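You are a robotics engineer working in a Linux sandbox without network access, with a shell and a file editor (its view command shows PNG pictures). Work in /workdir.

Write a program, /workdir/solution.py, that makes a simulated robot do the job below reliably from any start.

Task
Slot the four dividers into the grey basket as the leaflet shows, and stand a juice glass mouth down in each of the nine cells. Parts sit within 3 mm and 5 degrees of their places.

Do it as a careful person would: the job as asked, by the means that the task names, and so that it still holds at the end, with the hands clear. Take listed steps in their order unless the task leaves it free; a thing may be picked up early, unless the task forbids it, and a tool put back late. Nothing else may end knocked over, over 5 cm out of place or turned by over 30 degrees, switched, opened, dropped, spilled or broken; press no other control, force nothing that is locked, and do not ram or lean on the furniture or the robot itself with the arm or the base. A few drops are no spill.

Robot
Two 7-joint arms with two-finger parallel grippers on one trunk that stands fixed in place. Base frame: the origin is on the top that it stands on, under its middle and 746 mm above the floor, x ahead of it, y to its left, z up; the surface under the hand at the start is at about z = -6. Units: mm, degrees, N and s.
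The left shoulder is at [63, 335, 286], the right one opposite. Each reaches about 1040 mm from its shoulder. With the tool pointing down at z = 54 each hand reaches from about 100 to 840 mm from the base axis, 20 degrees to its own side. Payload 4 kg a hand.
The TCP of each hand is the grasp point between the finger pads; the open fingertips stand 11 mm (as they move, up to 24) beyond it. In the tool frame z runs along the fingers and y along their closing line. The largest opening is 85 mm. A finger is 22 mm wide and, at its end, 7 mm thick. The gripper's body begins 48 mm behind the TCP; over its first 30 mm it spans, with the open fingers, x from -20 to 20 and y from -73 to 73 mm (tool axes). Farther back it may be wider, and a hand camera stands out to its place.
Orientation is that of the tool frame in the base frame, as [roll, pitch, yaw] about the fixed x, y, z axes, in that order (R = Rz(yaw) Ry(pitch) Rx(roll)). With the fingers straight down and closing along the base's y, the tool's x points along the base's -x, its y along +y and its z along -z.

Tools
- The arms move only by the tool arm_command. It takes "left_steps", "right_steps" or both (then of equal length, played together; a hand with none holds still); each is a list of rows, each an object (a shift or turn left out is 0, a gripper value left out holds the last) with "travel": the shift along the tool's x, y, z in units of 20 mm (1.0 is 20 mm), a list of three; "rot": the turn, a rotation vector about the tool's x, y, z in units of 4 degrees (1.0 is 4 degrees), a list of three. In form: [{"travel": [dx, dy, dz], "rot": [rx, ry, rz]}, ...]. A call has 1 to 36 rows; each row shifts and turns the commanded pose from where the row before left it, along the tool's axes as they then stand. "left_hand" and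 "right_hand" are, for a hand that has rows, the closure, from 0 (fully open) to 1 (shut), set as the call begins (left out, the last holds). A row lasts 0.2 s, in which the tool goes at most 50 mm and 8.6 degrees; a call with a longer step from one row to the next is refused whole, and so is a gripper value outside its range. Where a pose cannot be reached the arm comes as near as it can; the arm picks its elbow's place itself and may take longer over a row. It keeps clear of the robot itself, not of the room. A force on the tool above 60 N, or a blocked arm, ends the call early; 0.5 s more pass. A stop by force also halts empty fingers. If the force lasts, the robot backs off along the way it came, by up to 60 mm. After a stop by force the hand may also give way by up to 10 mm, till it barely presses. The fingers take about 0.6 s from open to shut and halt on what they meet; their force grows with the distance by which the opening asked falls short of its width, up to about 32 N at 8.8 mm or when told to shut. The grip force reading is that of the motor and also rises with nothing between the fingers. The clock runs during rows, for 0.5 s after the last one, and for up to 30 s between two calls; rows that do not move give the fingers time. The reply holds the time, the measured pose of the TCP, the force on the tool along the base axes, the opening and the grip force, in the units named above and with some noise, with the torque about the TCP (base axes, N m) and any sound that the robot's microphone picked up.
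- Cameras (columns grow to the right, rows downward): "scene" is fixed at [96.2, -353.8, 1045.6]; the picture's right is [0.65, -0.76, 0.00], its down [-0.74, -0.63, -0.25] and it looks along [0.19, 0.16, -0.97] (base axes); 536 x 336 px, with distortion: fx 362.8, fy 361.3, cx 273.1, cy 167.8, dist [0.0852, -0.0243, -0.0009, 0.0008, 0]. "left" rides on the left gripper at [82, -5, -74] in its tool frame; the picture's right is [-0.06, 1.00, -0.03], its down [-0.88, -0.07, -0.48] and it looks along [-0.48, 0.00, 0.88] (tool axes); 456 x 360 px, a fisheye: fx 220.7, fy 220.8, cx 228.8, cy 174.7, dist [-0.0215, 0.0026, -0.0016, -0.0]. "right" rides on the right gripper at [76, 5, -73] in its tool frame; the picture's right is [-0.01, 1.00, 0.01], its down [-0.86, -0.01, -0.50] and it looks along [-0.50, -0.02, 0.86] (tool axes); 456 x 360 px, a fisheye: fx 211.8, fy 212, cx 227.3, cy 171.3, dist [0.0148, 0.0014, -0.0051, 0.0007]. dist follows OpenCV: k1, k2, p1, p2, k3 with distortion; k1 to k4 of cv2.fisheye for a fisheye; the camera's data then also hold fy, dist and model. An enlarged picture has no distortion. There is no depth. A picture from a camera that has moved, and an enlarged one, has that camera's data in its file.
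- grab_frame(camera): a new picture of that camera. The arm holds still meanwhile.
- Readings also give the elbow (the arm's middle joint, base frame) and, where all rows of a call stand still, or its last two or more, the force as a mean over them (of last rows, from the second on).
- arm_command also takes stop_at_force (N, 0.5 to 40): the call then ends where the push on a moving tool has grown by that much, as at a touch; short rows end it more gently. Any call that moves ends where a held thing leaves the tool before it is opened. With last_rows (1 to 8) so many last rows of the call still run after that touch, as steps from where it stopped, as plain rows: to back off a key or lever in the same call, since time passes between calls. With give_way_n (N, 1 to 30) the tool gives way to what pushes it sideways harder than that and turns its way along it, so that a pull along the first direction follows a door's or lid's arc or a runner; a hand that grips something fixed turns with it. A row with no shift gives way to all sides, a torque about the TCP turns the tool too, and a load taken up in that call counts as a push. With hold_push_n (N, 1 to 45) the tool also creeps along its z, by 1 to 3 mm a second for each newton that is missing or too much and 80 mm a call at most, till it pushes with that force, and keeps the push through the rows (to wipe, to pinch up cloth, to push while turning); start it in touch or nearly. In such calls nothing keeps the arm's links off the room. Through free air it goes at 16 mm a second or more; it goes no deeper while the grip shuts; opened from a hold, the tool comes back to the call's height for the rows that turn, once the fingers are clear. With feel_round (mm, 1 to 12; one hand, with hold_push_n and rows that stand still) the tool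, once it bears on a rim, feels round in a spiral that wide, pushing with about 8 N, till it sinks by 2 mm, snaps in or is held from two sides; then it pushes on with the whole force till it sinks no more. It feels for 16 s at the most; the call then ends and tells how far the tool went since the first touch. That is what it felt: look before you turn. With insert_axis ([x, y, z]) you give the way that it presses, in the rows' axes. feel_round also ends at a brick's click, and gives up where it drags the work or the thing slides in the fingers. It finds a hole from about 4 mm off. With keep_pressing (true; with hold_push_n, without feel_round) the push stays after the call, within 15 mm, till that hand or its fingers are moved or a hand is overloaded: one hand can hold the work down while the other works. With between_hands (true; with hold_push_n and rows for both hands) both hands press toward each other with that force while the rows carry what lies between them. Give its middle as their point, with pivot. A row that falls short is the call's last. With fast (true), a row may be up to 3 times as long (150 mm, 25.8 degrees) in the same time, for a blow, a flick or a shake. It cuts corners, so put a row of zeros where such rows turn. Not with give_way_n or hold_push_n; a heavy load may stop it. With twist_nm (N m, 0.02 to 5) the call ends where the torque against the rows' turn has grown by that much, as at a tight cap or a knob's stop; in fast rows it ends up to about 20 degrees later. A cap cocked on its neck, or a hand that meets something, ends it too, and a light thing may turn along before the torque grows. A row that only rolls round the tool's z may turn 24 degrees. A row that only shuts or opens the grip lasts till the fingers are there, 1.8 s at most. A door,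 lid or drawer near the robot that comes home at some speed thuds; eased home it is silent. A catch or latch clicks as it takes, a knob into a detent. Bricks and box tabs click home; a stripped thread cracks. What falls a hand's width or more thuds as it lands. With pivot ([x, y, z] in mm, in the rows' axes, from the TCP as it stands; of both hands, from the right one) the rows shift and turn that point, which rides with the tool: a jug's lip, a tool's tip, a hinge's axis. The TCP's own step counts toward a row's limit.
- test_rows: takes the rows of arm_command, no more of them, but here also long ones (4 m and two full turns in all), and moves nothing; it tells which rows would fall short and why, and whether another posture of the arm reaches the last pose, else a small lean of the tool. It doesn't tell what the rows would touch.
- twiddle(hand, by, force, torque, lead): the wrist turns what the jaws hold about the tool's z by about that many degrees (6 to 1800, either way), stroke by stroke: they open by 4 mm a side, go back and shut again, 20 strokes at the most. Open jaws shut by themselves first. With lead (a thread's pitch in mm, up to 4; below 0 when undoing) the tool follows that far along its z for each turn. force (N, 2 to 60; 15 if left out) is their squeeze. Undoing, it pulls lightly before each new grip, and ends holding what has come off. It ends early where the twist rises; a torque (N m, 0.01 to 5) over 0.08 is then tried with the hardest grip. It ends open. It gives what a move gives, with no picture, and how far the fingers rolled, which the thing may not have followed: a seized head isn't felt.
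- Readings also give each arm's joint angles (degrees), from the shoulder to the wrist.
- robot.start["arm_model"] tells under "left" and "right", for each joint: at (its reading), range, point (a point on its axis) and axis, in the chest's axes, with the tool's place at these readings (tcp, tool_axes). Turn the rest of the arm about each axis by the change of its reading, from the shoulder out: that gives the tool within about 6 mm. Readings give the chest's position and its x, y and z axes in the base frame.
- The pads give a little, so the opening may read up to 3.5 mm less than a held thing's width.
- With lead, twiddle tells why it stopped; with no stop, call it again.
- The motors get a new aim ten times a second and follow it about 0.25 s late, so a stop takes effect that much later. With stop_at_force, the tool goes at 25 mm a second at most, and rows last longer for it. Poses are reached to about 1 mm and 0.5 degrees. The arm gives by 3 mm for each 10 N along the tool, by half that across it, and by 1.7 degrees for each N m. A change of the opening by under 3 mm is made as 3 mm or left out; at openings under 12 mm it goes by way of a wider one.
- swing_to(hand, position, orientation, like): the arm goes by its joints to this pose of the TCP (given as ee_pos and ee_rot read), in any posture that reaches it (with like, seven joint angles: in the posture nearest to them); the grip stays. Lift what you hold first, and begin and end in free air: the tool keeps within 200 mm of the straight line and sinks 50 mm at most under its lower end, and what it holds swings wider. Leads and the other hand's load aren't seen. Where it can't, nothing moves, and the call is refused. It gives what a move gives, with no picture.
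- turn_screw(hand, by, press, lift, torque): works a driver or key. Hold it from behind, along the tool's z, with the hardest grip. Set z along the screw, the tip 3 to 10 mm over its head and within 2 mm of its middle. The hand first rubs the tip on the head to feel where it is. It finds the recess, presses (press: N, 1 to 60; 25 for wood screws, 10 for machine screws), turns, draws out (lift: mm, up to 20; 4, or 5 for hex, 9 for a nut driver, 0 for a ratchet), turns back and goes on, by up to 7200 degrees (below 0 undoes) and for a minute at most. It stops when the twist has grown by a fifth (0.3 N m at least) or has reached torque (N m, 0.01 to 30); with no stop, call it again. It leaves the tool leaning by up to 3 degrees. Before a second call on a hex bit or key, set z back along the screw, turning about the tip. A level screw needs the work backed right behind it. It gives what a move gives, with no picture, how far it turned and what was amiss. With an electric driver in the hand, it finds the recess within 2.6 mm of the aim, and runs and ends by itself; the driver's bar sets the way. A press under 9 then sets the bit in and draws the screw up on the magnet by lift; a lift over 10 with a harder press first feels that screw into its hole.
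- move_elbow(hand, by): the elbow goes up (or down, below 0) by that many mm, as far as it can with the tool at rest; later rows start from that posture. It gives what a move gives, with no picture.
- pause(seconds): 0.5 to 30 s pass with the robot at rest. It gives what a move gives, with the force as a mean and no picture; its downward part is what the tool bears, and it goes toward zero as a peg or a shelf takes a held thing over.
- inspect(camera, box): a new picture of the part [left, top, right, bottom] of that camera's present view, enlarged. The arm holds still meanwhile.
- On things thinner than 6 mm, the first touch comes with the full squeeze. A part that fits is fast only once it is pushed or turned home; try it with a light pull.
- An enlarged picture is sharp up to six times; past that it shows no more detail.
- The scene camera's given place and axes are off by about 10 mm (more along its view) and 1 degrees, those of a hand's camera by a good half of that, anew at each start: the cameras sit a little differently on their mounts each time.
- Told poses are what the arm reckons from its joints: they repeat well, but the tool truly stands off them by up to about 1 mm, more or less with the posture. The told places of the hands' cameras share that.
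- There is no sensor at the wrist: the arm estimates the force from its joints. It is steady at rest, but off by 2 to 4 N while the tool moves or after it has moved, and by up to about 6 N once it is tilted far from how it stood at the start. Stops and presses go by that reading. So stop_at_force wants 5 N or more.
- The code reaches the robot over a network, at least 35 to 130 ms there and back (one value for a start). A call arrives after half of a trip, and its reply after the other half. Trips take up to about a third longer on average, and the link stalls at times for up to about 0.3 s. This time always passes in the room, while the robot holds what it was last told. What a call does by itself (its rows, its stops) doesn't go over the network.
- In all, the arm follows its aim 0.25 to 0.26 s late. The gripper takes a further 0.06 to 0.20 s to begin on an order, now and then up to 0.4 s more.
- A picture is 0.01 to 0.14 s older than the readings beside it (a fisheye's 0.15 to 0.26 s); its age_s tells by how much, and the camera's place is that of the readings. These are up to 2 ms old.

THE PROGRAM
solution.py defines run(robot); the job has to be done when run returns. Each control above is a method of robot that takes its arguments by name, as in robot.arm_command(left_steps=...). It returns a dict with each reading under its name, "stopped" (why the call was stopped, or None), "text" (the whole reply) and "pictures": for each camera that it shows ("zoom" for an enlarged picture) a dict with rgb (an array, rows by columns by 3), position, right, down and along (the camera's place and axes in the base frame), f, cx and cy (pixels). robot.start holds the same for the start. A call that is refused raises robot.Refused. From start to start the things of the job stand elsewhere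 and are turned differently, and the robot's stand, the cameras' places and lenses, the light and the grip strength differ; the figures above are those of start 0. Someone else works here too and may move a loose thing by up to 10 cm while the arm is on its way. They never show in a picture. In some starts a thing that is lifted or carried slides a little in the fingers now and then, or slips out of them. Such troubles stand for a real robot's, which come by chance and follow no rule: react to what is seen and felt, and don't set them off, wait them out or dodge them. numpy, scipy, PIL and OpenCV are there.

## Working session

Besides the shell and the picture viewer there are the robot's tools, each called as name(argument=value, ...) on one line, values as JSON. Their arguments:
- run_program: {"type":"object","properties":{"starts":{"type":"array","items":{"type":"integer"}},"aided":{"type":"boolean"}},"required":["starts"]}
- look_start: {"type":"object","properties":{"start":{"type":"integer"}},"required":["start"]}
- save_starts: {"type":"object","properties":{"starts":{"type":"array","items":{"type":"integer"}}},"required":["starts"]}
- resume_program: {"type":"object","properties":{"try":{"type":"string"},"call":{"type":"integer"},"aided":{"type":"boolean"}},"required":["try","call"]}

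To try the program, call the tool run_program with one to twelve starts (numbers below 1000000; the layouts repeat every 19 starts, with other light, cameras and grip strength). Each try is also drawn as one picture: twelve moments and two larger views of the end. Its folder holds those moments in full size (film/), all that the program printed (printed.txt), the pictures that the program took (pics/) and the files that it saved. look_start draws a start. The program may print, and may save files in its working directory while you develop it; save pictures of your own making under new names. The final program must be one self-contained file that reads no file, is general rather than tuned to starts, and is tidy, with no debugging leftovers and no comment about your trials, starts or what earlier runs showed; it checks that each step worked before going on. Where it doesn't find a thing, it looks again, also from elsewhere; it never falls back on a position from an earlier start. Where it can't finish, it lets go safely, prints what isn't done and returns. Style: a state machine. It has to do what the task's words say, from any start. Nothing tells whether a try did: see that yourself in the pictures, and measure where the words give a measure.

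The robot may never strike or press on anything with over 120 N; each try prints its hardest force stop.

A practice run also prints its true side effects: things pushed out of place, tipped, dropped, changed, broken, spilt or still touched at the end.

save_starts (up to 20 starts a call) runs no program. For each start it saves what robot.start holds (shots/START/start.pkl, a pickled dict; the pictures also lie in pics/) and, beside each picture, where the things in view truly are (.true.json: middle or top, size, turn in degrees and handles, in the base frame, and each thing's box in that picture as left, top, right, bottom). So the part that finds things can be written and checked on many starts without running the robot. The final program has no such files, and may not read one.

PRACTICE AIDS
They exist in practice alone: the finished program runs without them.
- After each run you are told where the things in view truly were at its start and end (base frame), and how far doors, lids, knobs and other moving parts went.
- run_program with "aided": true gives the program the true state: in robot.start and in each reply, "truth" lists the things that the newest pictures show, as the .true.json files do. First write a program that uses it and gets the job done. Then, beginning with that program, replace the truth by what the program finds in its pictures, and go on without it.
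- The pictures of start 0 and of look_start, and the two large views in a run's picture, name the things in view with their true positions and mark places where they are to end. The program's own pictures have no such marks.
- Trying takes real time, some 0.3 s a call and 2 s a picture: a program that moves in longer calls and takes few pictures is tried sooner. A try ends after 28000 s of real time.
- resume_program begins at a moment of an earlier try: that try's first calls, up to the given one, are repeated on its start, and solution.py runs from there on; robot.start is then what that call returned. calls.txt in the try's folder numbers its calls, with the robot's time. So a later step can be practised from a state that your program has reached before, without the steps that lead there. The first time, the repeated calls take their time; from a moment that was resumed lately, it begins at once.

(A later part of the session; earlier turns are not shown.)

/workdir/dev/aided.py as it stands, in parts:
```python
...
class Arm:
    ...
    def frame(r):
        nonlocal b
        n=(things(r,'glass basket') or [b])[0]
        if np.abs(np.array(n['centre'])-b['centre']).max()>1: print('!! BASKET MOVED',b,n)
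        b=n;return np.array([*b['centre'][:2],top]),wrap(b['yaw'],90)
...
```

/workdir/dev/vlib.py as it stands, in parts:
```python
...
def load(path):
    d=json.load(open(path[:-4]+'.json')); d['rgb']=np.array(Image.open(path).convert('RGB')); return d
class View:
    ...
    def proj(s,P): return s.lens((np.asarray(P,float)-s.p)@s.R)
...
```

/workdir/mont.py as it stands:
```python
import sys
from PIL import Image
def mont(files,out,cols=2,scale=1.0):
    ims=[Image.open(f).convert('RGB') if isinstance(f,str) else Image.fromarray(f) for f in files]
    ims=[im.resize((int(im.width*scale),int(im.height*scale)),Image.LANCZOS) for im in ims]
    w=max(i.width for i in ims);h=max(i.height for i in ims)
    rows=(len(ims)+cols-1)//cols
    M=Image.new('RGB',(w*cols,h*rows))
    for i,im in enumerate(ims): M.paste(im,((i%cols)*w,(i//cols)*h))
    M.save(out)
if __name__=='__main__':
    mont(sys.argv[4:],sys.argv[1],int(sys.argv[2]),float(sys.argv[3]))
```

View /workdir/v.png

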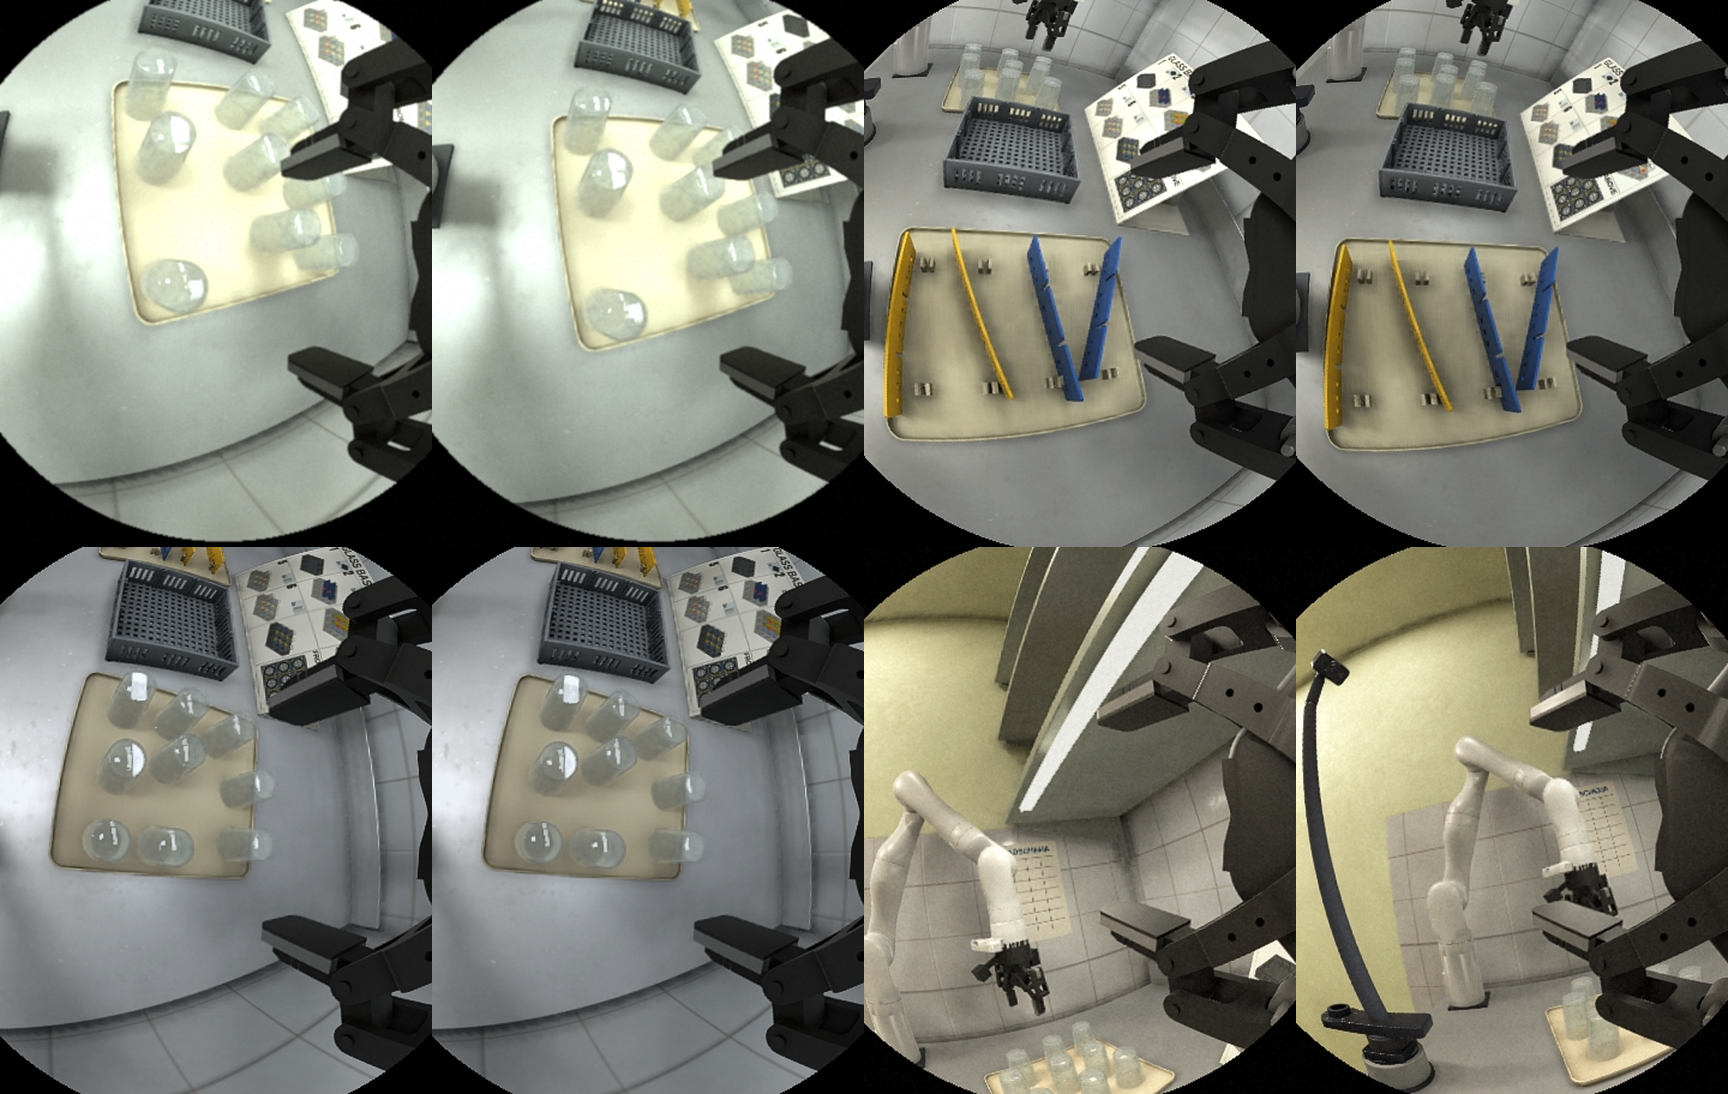

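```bash
cd /workdir; cat > dev/m4.py <<'E'
import sys,glob;sys.path+=['dev','.']
from vlib import *
from mont import mont
out=[]
for s in range(20):
    v=View(load(f'shots/{s}/pics/000_scene.png'))
    Y,X=np.meshgrid(np.arange(1000,-1000,-5.),np.arange(1100,-300,-5.))
    uv=v.proj(np.stack([X,Y,0*X-4],-1)).astype(np.float32)
    o=cv2.remap(v.rgb,uv[...,0],uv[...,1],cv2.INTER_LINEAR)
    for y in (-800,-600,600,800):
        for x in range(-200,1001,200): cv2.circle(o,((1000-y)//5,(1100-x)//5),1,(255,0,0),-1)
    for x in (800,1000,-200): cv2.circle(o,(200,(1100-x)//5),1,(255,0,0),-1)
    cv2.putText(o,str(s),(190,270),0,.6,(0,255,255),2)
    out.append(o)
mont(out,'v.png',4,1.1)
E
python3 dev/m4.py
```

```text
(no output)
```

View /workdir/v.png

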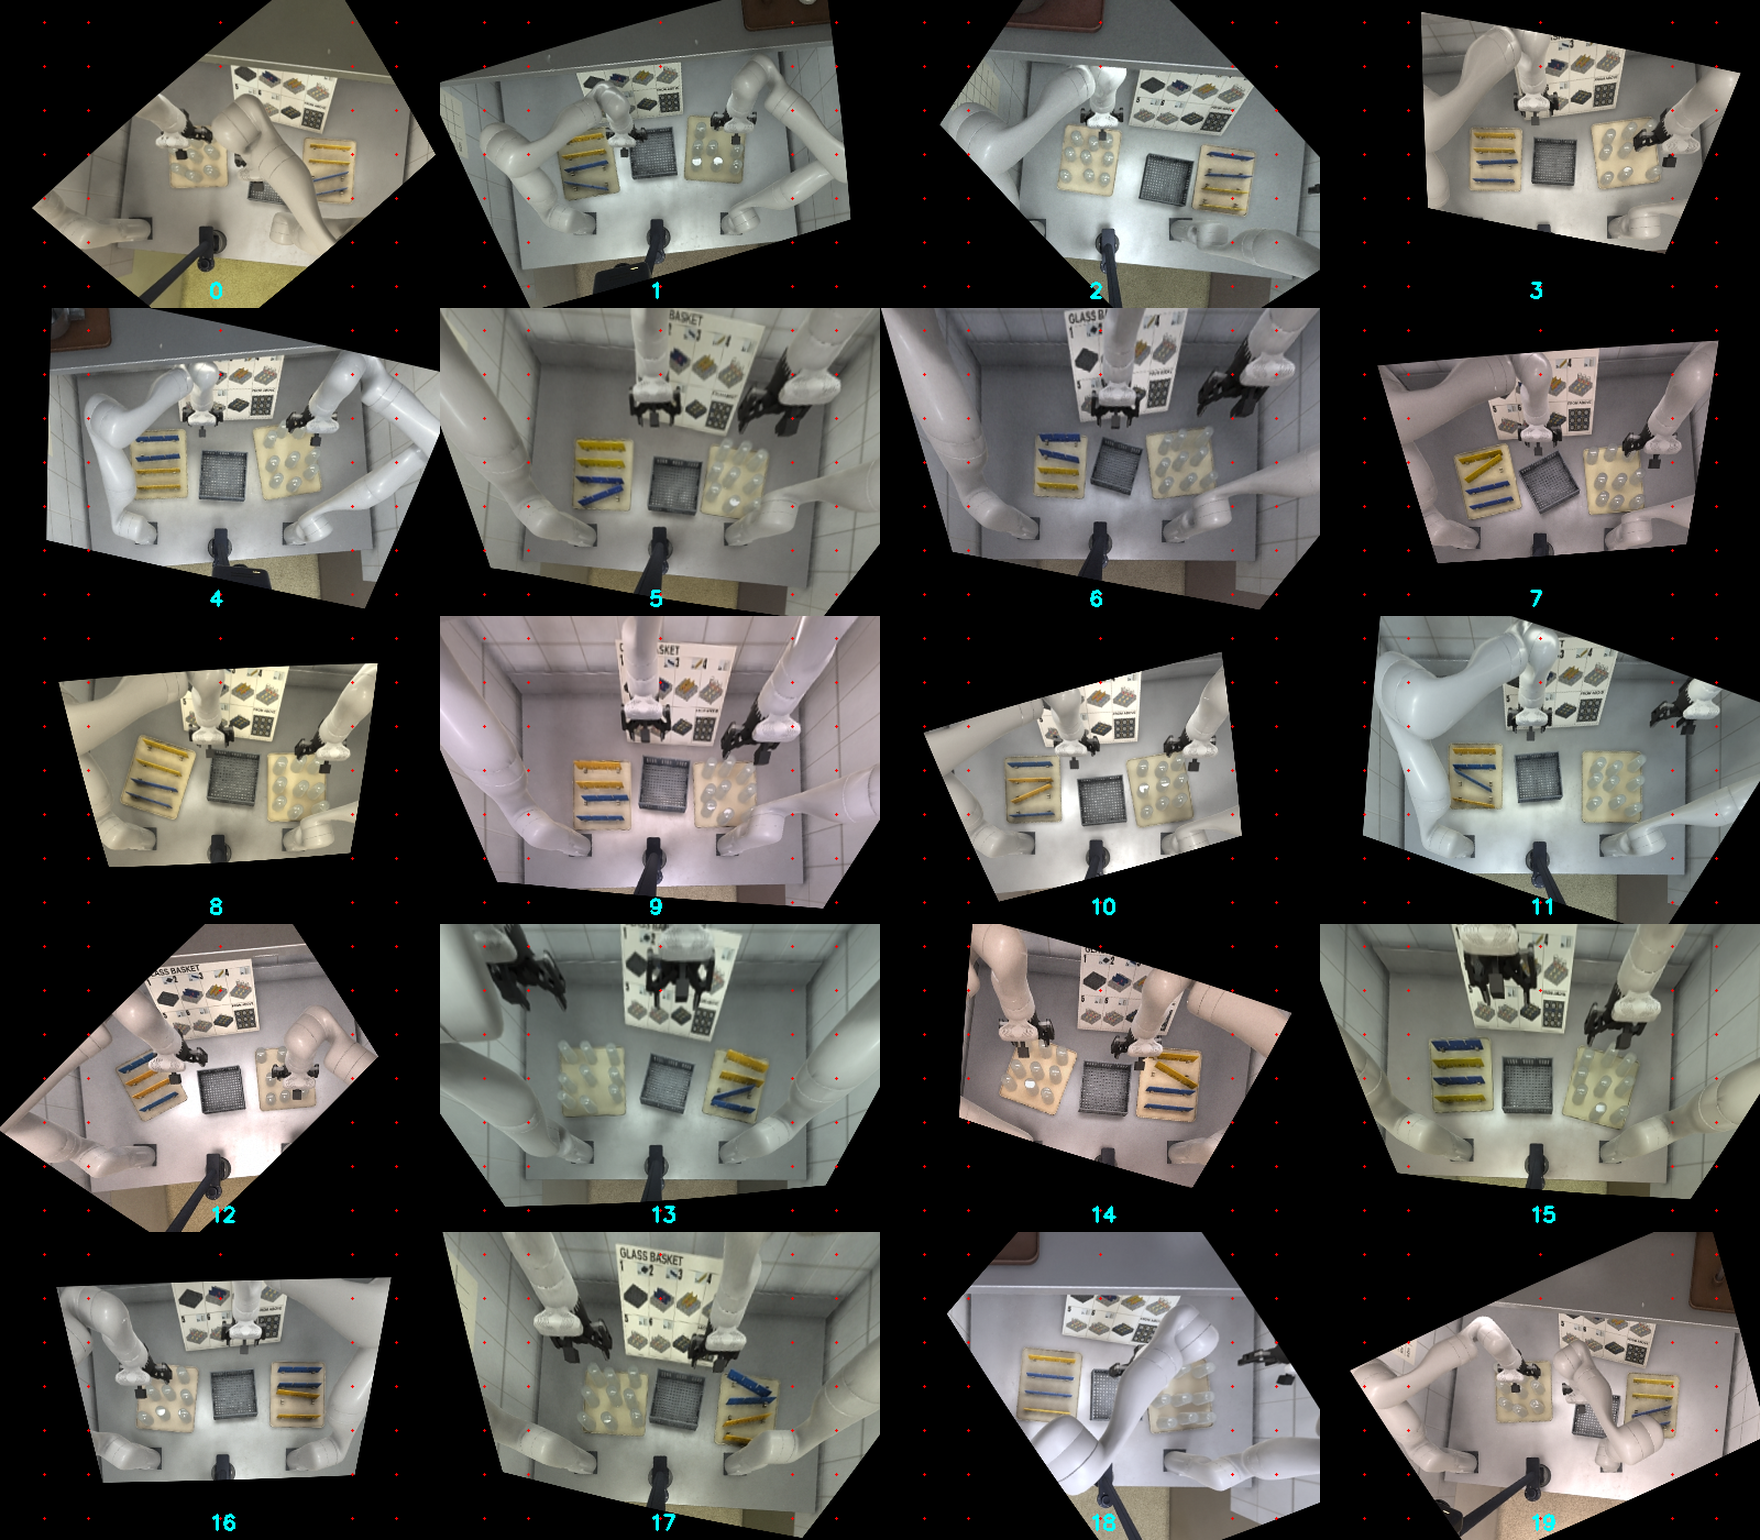

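```bash
cd /workdir; mkdir -p parts; cat > parts/10_base.py <<'E'
"""Slot four dividers into the glass basket and stand a glass mouth down in each of its nine cells.

Lengths are in mm, angles in degrees, places in the robot's base frame.
"""
import itertools
from dataclasses import dataclass, replace

import cv2
import numpy as np
from scipy import ndimage
from scipy.optimize import least_squares
from scipy.spatial.transform import Rotation

UP = np.array([0.0, 0.0, 1.0])


class Trouble(Exception):
    """A step did not work."""


def wrap(angle, period=360.0):
    return (angle + period / 2) % period - period / 2


def heading(yaw):
    return np.array([np.cos(np.radians(yaw)), np.sin(np.radians(yaw)), 0.0])


def length(vectors):
    return np.linalg.norm(vectors, axis=-1)


def unit(vectors):
    return vectors / np.maximum(length(vectors), 1e-9)[..., None]


def turn(axis, angle):
    """Rotation matrices about one unit axis, for one angle or an array of angles."""
    cross = np.cross(np.eye(3), axis)
    angle = np.radians(np.asarray(angle, float))[..., None, None]
    return np.eye(3) + np.sin(angle) * cross + (1 - np.cos(angle)) * (cross @ cross)


@dataclass(frozen=True)
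class Pose:
    """A frame: its origin, and its axes as columns."""
    p: np.ndarray
    R: np.ndarray

    def __matmul__(self, other):
        if isinstance(other, Pose):
            return Pose(self @ other.p, self.R @ other.R)
        return np.asarray(other, float) @ self.R.T + self.p

    def inverse(self):
        return Pose(-self.p @ self.R, self.R.T)

    def shifted(self, by):
        return Pose(self.p + by, self.R)

    def raised(self, by):
        return self.shifted(by * UP)

    def nudged(self, six):
        """This frame shifted along, and turned about, its own axes."""
        return self @ Pose(np.asarray(six[:3], float), Rotation.from_rotvec(six[3:], degrees=True).as_matrix())

    def angle_to(self, other):
        return np.degrees(Rotation.from_matrix(self.R.T @ other.R).magnitude())

    @property
    def yaw(self):
        return np.degrees(np.arctan2(self.R[1, 0], self.R[0, 0]))


def level(place, yaw=0.0):
    return Pose(np.array(place, float), turn(UP, yaw))


def pointing_down(place, yaw, lean=0.0):
    """A tool pose with the camera on the side `yaw`; `lean` tips the wrist away from that side."""
    return Pose(np.array(place, float), Rotation.from_euler("xyz", [180, -lean, yaw], degrees=True).as_matrix())

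E
cat > parts/20_kin.py <<'E'

# ---------------------------------------------------------------- kinematics

class Kinematics:
    """Forward and inverse kinematics of one arm, for many postures at once."""

    def __init__(self, start, side):
        model = start["arm_model"][side]
        chest = Pose(np.array(start["chest position"]), np.array(start["chest axes"]).T)
        self.zero = np.array(model["at"])
        self.limits = np.array(model["range"])
        self.points = chest @ model["point"]
        self.axes = unit(np.array(model["axis"]) @ chest.R.T)
        self.tool = chest @ Pose(np.array(model["tcp"]), np.array(model["tool_axes"]).T)
        points, axes, tcp, tool_axes = (a[0] for a in self.forward(np.zeros((1, 7))))
        self.senses = np.sign(axes.sum(1))
        self.upright_tool = tool_axes
        self.shoulder = np.array([*points[0, :2], points[1, 2]])
        self.upper, self.fore, self.hand = np.diff([*points[[1, 3, 5], 2], tcp[2]])

    def forward(self, joints):
        """The joints' places and axes, the TCP and the tool's axes."""
        R = np.tile(np.eye(3), (len(joints), 1, 1))
        place = np.tile(self.points[0], (len(joints), 1))
        places, axes = [], []
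        for k, link in enumerate(np.diff([*self.points, self.tool.p], axis=0)):
            places.append(place)
            axes.append(R @ self.axes[k])
            R = R @ turn(self.axes[k], joints[:, k] - self.zero[k])
            place = place + R @ link
        return np.stack(places, 1), np.stack(axes, 1), place, R @ self.tool.R

    def solve(self, joints, p, R, rounds=3):
        """The postures nearest to `joints` that reach the poses (p, R), and which of them do."""
        for left in range(rounds, -1, -1):
            places, axes, tcp, tool_axes = self.forward(joints)
            miss = np.hstack([(p - tcp) / self.hand, np.cross(tool_axes, R, axis=-2).sum(-1) / 2])
            if not left:
                return joints, length(miss) < 0.01
            jacobian = np.concatenate([np.cross(axes, tcp[:, None] - places) / self.hand, axes], 2)
            normal = jacobian.transpose(0, 2, 1) @ jacobian + 1e-3 * np.eye(6)
            joints = joints + np.degrees(jacobian @ np.linalg.solve(normal, miss[..., None]))[..., 0]

    def postures(self, p, R, swivel):
        """Postures for the poses (p, R) with the elbow swung by `swivel` from its highest place."""
        reach = p - self.hand * R[:, :, 2] - self.shoulder
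        span, along = length(reach)[:, None], unit(reach)
        ahead = np.minimum((self.upper ** 2 - self.fore ** 2 + span ** 2) / (2 * span), self.upper - 1)
        high = unit(UP - along * along[:, 2:])
        swivel = np.radians(swivel)[:, None]
        out = high * np.cos(swivel) + np.cross(along, high) * np.sin(swivel)
        elbow = ahead * along + np.sqrt(self.upper ** 2 - ahead ** 2) * out
        upper, fore = unit(elbow), unit(reach - elbow)
        hinge = unit(np.cross(upper, fore))
        bend = np.degrees(np.arccos(np.clip((upper * fore).sum(1), -1, 1)))
        upper_axes = np.stack([np.cross(hinge, upper), hinge, upper], 2)
        wrist_axes = np.stack([np.cross(hinge, fore), hinge, fore], 1) @ R @ self.upright_tool.T
        joints = np.column_stack([*self.zyz(upper_axes), bend, *self.zyz(wrist_axes)]) * self.senses
        joints, reached = self.solve(joints, p, R)
        return wrap(joints), reached

    @staticmethod
    def zyz(R):
        return np.degrees([np.arctan2(R[:, 1, 2], R[:, 0, 2]), np.arccos(np.clip(R[:, 2, 2], -1, 1)),
                           np.arctan2(R[:, 2, 1], -R[:, 2, 0])])

    @staticmethod
    def flipped(joints):
        """The same postures with the shoulder turned the other way round."""
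        return wrap(joints * [1, -1, 1, 1, 1, 1, 1] + [180, 0, 180, 0, 0, 0, 0])

    def slack(self, joints):
        """How far each joint is from the nearer end of its range."""
        return np.minimum(joints - self.limits[:, 0], self.limits[:, 1] - joints)

E
cat > dev/e4.py <<'E'
np.set_printoptions(suppress=True,precision=1,linewidth=200)
def run(robot):
    K={s:Kinematics(robot.start,s) for s in ('left','right')}
    def show(tag,s,r,P=None):
        print(tag,s,r[s+'_joint angles'],np.array(r[s+'_elbow']).round(),(r[s+'_ee_pos']-P.p) if P else r[s+'_ee_pos'],'t',r['time'],r['stopped'],[l for l in r['text'].split('\n') if not l.startswith(('left_','right_','time','chest','left joints','right joints','head'))])
    def swing(s,P,sw,flip=False):
        q,ok=K[s].postures(P.p[None],P.R[None],np.array([sw]))
        if flip: q=K[s].flipped(q)
        print('want',q[0],ok,K[s].forward(q)[0][0,3])
        try: show('swing',s,robot.swing_to(hand=s,position=P.p.tolist(),orientation=Rotation.from_matrix(P.R).as_euler('xyz',degrees=True).tolist(),like=q[0].tolist()),P)
        except robot.Refused as e: print('refused',e)
    def vert(s,P,dz,n,**kw): show('rows %d/%d'%(dz,n),s,robot.arm_command(**{s+'_steps':[{'travel':(P.R.T@UP*dz/n/20).tolist()}]*n},**kw))
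    swing('right',pointing_down([240,-330,210],90),0,True)
    swing('left',pointing_down([240,330,210],270),0,True)
    for P,sw in [(pointing_down([350,-40,200],270),-50),(pointing_down([350,-40,200],200),-70),(pointing_down([480,300,200],270),60),(pointing_down([190,300,180],90,35),0)]:
        swing('left',P,sw)
        vert('left',P,0,5);vert('left',P,-70,3);vert('left',P,-30,10,stop_at_force=10);vert('left',P,100,4)
    swing('left',pointing_down([240,330,210],270),0,True)
    P=Pose(np.array([250,50,420.]),turn([1,0,0],100)@pointing_down([0,0,0],180).R)
    swing('right',P,0);robot.grab_frame(camera='right')
E
cat parts/10_base.py parts/20_kin.py dev/e4.py > solution.py; python3 - <<'E'
import pickle,time
exec(open('solution.py').read())
d=pickle.load(open('shots/3/start.pkl','rb'))
for s in ('left','right'):
    K=Kinematics(d,s);print(K.senses,K.shoulder,K.upper,K.fore,K.hand)
    P=pointing_down([240,330 if s=='left' else -330,210],270 if s=='left' else 90)
    sw=np.arange(-60,61,30);q,ok=K.postures(np.tile(P.p,(5,1)),np.tile(P.R,(5,1,1)),sw);print(np.c_[sw,q,ok,K.forward(q)[0][:,3]])
t=time.time();K.postures(np.tile(P.p,(5000,1)),np.tile(P.R,(5000,1,1)),np.zeros(5000));print(time.time()-t)
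E
```

```text
[-1.  1.  1.  1.  1.  1.  1.] [ 60.  329.9 285.7] 420.7385266006949 314.34975576423494 309.5001016221469
[[ -60.   -77.7   41.1 -120.4  134.3   36.3   73.3   27.9    1.   103.2  599.5  606.2]
 [ -30.  -104.2   21.6 -121.   134.3   21.6   59.1   59.9    1.     8.7  471.3  679. ]
 [   0.   177.8   10.8 -175.3  135.6    1.1   55.1   96.2    1.   -17.2  308.8  699.2]
 [  30.   107.9   23.8  135.8  136.8  -18.6   62.   129.4    1.    22.2  159.2  668.8]
 [  60.    83.2   40.6  132.6  136.9  -29.7   75.3  155.5    1.   108.8   56.5  602.2]]
[ 1.  1. -1.  1. -1.  1. -1.] [  60.  -330.1  285.7] 420.8270556178673 314.3820586892258 309.5016167213122
[[ -60.    83.3   40.6  132.7  136.9  -29.6   75.3  155.4    1.   108.5  -56.6  602.3]
 [ -30.   107.9   23.8  135.8  136.8  -18.6   62.   129.4    1.    22.  -159.6  668.9]
 [   0.   177.9   10.7 -175.3  135.6    1.1   55.1   96.2    1.   -17.2 -309.1  699.3]
 [  30.  -104.1   21.6 -120.9  134.2   21.6   59.1   59.9    1.     8.9 -471.5  679.1]
 [  60.   -77.7   41.1 -120.3  134.2   36.4   73.3   27.9    1.   103.6 -599.7  606.2]]
0.06675457954406738
```

run_program(starts=[17], aided=true)

```text
start 17: the program ran to its end; ended at 80 s after 25 calls; force stops 0; side effects: none; picture: runs/007_start17/film.png
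truly, at the start (base frame, mm): glass basket middle [334.0, -70.0, 24.0], turned -100.0 degrees; long divider middle [406.0, -380.0, 25.0], turned 61.0 degrees; long divider middle [334.0, -387.0, 25.0], turned 92.0 degrees; cross divider middle [251.0, -370.0, 25.0], turned 101.0 degrees; cross divider middle [161.0, -372.0, 25.0], turned -99.0 degrees; juice glass middle [428.0, 274.0, 42.0], turned 2.0 degrees; juice glass middle [411.0, 209.0, 42.0], turned 89.0 degrees; juice glass middle [423.0, 114.0, 42.0], turned 153.0 degrees; juice glass middle [336.0, 300.0, 42.0], turned -160.0 degrees; juice glass middle [340.0, 198.0, 42.0], turned -115.0 degrees; juice glass middle [327.0, 129.0, 42.0], turned -43.0 degrees; juice glass middle [233.0, 316.0, 42.0], turned 30.0 degrees; juice glass middle [232.0, 219.0, 42.0], turned 87.0 degrees; juice glass middle [248.0, 102.0, 42.0], turned -56.0 degrees; draining tray middle [329.0, 203.0, 2.0], turned -93.0 degrees; glass basket leaflet middle [615.0, -50.0, 122.0], turned -98.0 degrees
truly, at the end (base frame, mm): glass basket middle [334.0, -70.0, 24.0], turned -100.0 degrees; long divider middle [406.0, -380.0, 25.0], turned 61.0 degrees; long divider middle [334.0, -387.0, 25.0], turned 92.0 degrees; cross divider middle [251.0, -370.0, 25.0], turned 101.0 degrees; cross divider middle [161.0, -372.0, 25.0], turned -99.0 degrees; juice glass middle [428.0, 274.0, 42.0], turned 2.0 degrees; juice glass middle [411.0, 209.0, 42.0], turned 89.0 degrees; juice glass middle [423.0, 114.0, 42.0], turned 153.0 degrees; juice glass middle [336.0, 300.0, 42.0], turned -160.0 degrees; juice glass middle [340.0, 198.0, 42.0], turned -115.0 degrees; juice glass middle [327.0, 129.0, 42.0], turned -43.0 degrees;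 juice glass middle [233.0, 316.0, 42.0], turned 30.0 degrees; juice glass middle [232.0, 219.0, 42.0], turned 87.0 degrees; juice glass middle [248.0, 102.0, 42.0], turned -56.0 degrees; divider tray middle [297.0, -383.0, 6.0], turned 84.0 degrees; draining tray middle [329.0, 203.0, 2.0], turned -93.0 degrees
ardest press of base, trunk or arm so far: 90 N', 'stops so far: 5']
rows 0/5 left [52.7, 44.6, 84.7, 102.1, -45.6, 77.9, 132.2] [251.  98. 581.] [479.7, 299.8, 200.2] t 39.5 None ['hardest press of base, trunk or arm so far: 90 N', 'stops so far: 5']
rows -70/3 left [49.9, 50.0, 78.7, 108.1, -52.9, 70.2, 137.3] [278.  87. 552.] [479.2, 299.9, 130.0] t 40.8 None ['hardest press of base, trunk or arm so far: 90 N', 'stops so far: 5']
rows -30/10 left [48.4, 52.6, 75.8, 109.8, -56.5, 67.3, 139.6] [292.  84. 537.] [479.8, 300.4, 100.1] t 43.4 None ['hardest press of base, trunk or arm so far: 90 N', 'stops so far: 5']
rows 100/4 left [52.9, 44.5, 84.9, 102.3, -45.7, 77.6, 132.3] [249.  98. 582.] [480.1, 299.8, 200.6] t 44.8 None ['hardest press of base, trunk or arm so far: 90 N', 'stops so far: 5']
want [  57.7   10.6    0.1  137.2   19.9   64.2 -161.5] [ True] [105.7 267.5 699.5]
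swing left [58.3, 10.4, 0.9, 137.2, 19.8, 64.1, -160.8] [104. 268. 700.] [ 0.2 -0.1  0. ] t 60.3 None ['hardest press of base, trunk or arm so far: 90 N', 'stops so far: 5']
rows 0/5 left [58.3, 10.4, 0.9, 137.2, 19.8, 64.1, -160.8] [105. 268. 700.] [190.2, 299.9, 180.0] t 61.9 None ['hardest press of base, trunk or arm so far: 90 N', 'stops so far: 5']
rows -70/3 left [59.4, 24.2, 2.2, 142.5, 24.1, 46.3, -168.7] [153. 184. 669.] [189.5, 299.7, 109.8] t 63.1 None ['hardest press of base, trunk or arm so far: 90 N', 'stops so far: 5']
rows -30/10 left [66.5, 26.7, 11.0, 143.7, 22.3, 41.5, -166.3] [141. 158. 661.] [190.5, 300.6, 98.5] t 65.0 stopped in row 7 (left hand): the force on the tool changed by as much as was asked; the commanded pose now lies on the row's line, as far along as the tool got ['hardest press of base, trunk or arm so far: 90 N', 'stops so far: 5', "stopped in row 7 (left hand): the force on the tool changed by as much as was asked; the commanded pose now lies on the row's line, as far along as the tool got"]
rows 100/4 left [66.6, 7.2, 9.9, 135.8, 18.7, 68.2, -158.0] [ 86. 283. 703.] [189.7, 300.1, 198.4] t 66.3 None ['hardest press of base, trunk or arm so far: 90 N', 'stops so far: 5']
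want [ -2.2 -10.7   4.7 135.6   1.1  55.1  96.2] [ True] [-17.9 332.4 699.5]
swing left [1.3, -10.6, 1.4, 135.6, 0.3, 55.1, 89.8] [-17. 337. 699.] [-0.3 -0.1 -0.4] t 79.6 None ['hardest press of base, trunk or arm so far: 90 N', 'stops so far: 5']
want [  21.4   21.7    0.1  149.4 -112.5   96.7  -98.3] [ True] [ 206.8 -278.2  676.9]
refused it found no way there; nothing moved
```

```bash
cd /workdir; head -20 runs/007_start17/printed.txt
```

```text
want [ -2.2 -10.7   4.7 135.6   1.1  55.1  96.2] [ True] [ -18.  -332.4  699.4]
swing right [-2.2, -10.8, -1.2, 135.5, -0.5, 55.2, 91.3] [ -19. -332.  699.] [-0.3  0.2  0.5] t 3.2 None []
want [ -2.2 -10.7   4.7 135.6   1.1  55.1  96.2] [ True] [-17.9 332.4 699.5]
swing left [2.1, -10.6, 2.3, 135.6, 0.3, 55.1, 90.1] [-17. 338. 699.] [ 0.3 -0.4 -0.3] t 7.2 None []
want [ 13.6  47.7 -72.3  89.5  46.2  77.4  -1.1] [ True] [360.6 267.5 573.8]
swing left [14.1, 37.2, -60.0, 93.7, 38.0, 72.4, 10.1] [305. 278. 624.] [ 9.9 44.   8.1] t 12.6 stopped (left hand): the arm was blocked (upper arm on something outside); the commanded pose is now the measured one ['the left upper arm leant on something, up to 91 N', 'hardest press of base, trunk or arm so far: 90 N', 'stops so far: 1', 'stopped (left hand): the arm was blocked (upper arm on something outside); the commanded pose is now the measured one']
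rows 0/5 left [14.0, 37.3, -60.1, 93.7, 38.0, 72.4, 10.1] [305. 278. 624.] [360.0, 4.1, 208.0] t 14.2 None ['hardest press of base, trunk or arm so far: 90 N', 'stops so far: 1']
rows -70/3 left [16.9, 38.1, -52.2, 98.9, 40.3, 62.9, 8.4] [307. 263. 620.] [372.0, 9.2, 159.5] t 16.4 stopped in row 3 (left hand): the arm was blocked (upper arm on something outside); the commanded pose is now the measured one ['the left upper arm leant on something, up to 77 N', 'hardest press of base, trunk or arm so far: 90 N', 'stops so far: 2', 'stopped in row 3 (left hand): the arm was blocked (upper arm on something outside); the commanded pose is now the measured one']
rows -30/10 left [17.9, 40.0, -49.8, 101.1, 43.0, 59.0, 6.4] [316. 255. 611.] [376.1, 11.3, 132.5] t 19.0 None ['the left upper arm leant on something, up to 21 N', 'hardest press of base, trunk or arm so far: 90 N', 'stops so far: 2']
rows 100/4 left [15.4, 33.0, -56.0, 92.5, 34.7, 72.3, 13.2] [279. 278. 641.] [366.3, 5.2, 229.3] t 20.4 None ['the left upper arm leant on something, up to 24 N', 'hardest press of base, trunk or arm so far: 90 N', 'stops so far: 2']
want [ 11.8  59.4 -89.3  89.5  59.4  89.7  59. ] [ True] [413.5 267.9 505.7]
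swing left [15.6, 37.3, -63.2, 91.7, 40.2, 75.5, 31.9] [304. 271. 624.] [ 3.8 28.2 26.1] t 23.1 stopped (left hand): the arm was blocked (upper arm on something outside); the commanded pose is now the measured one ['the left upper arm leant on something, up to 70 N', 'hardest press of base, trunk or arm so far: 90 N', 'stops so far: 3', 'stopped (left hand): the arm was blocked (upper arm on something outside); the commanded pose is now the measured one']
rows 0/5 left [15.5, 37.4, -63.3, 91.7, 40.2, 75.6, 31.8] [304. 271. 624.] [353.8, -11.8, 226.1] t 24.6 None ['hardest press of base, trunk or arm so far: 90 N', 'stops so far: 3']
rows -70/3 left [16.7, 39.7, -58.8, 97.7, 44.7, 67.1, 28.2] [316. 262. 613.] [363.9, -8.0, 174.2] t 26.1 stopped in row 3 (left hand): the arm was blocked (upper arm on something outside); the commanded pose is now the measured one ['the left upper arm leant on something, up to 79 N', 'hardest press of base, trunk or arm so far: 90 N', 'stops so far: 4', 'stopped in row 3 (left hand): the arm was blocked (upper arm on something outside); the commanded pose is now the measured one']
rows -30/10 left [18.8, 38.1, -53.0, 99.6, 44.5, 62.1, 28.4] [305. 255. 620.] [374.0, -4.6, 160.6] t 29.4 stopped in row 10 (left hand): the arm was blocked (upper arm on something outside); the commanded pose is now the measured one ['the left upper arm leant on something, up to 66 N', 'hardest press of base, trunk or arm so far: 90 N', 'stops so far: 5', 'stopped in row 10 (left hand): the arm was blocked (upper arm on something outside); the commanded pose is now the measured one']
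rows 100/4 left [17.1, 30.4, -57.9, 90.7, 35.7, 74.7, 35.5] [262. 277. 651.] [358.9, -8.8, 260.5] t 30.8 None ['hardest press of base, trunk or arm so far: 90 N', 'stops so far: 5']
want [ 53.3  48.4  89.5 102.3 -49.1  81.5 135.6] [ True] [259.8  81.5 560.7]
swing left [52.7, 44.6, 84.8, 102.1, -45.6, 77.9, 132.2] [250.  98. 581.] [-0.4 -0.2  0.2] t 37.9 None ['hardest press of base, trunk or arm so far: 90 N', 'stops so far: 5']
rows 0/5 left [52.7, 44.6, 84.7, 102.1, -45.6, 77.9, 132.2] [251.  98. 581.] [479.7, 299.8, 200.2] t 39.5 None ['hardest press of base, trunk or arm so far: 90 N', 'stops so far: 5']
rows -70/3 left [49.9, 50.0, 78.7, 108.1, -52.9, 70.2, 137.3] [278.  87. 552.] [479.2, 299.9, 130.0] t 40.8 None ['hardest press of base, trunk or arm so far: 90 N', 'stops so far: 5']
```

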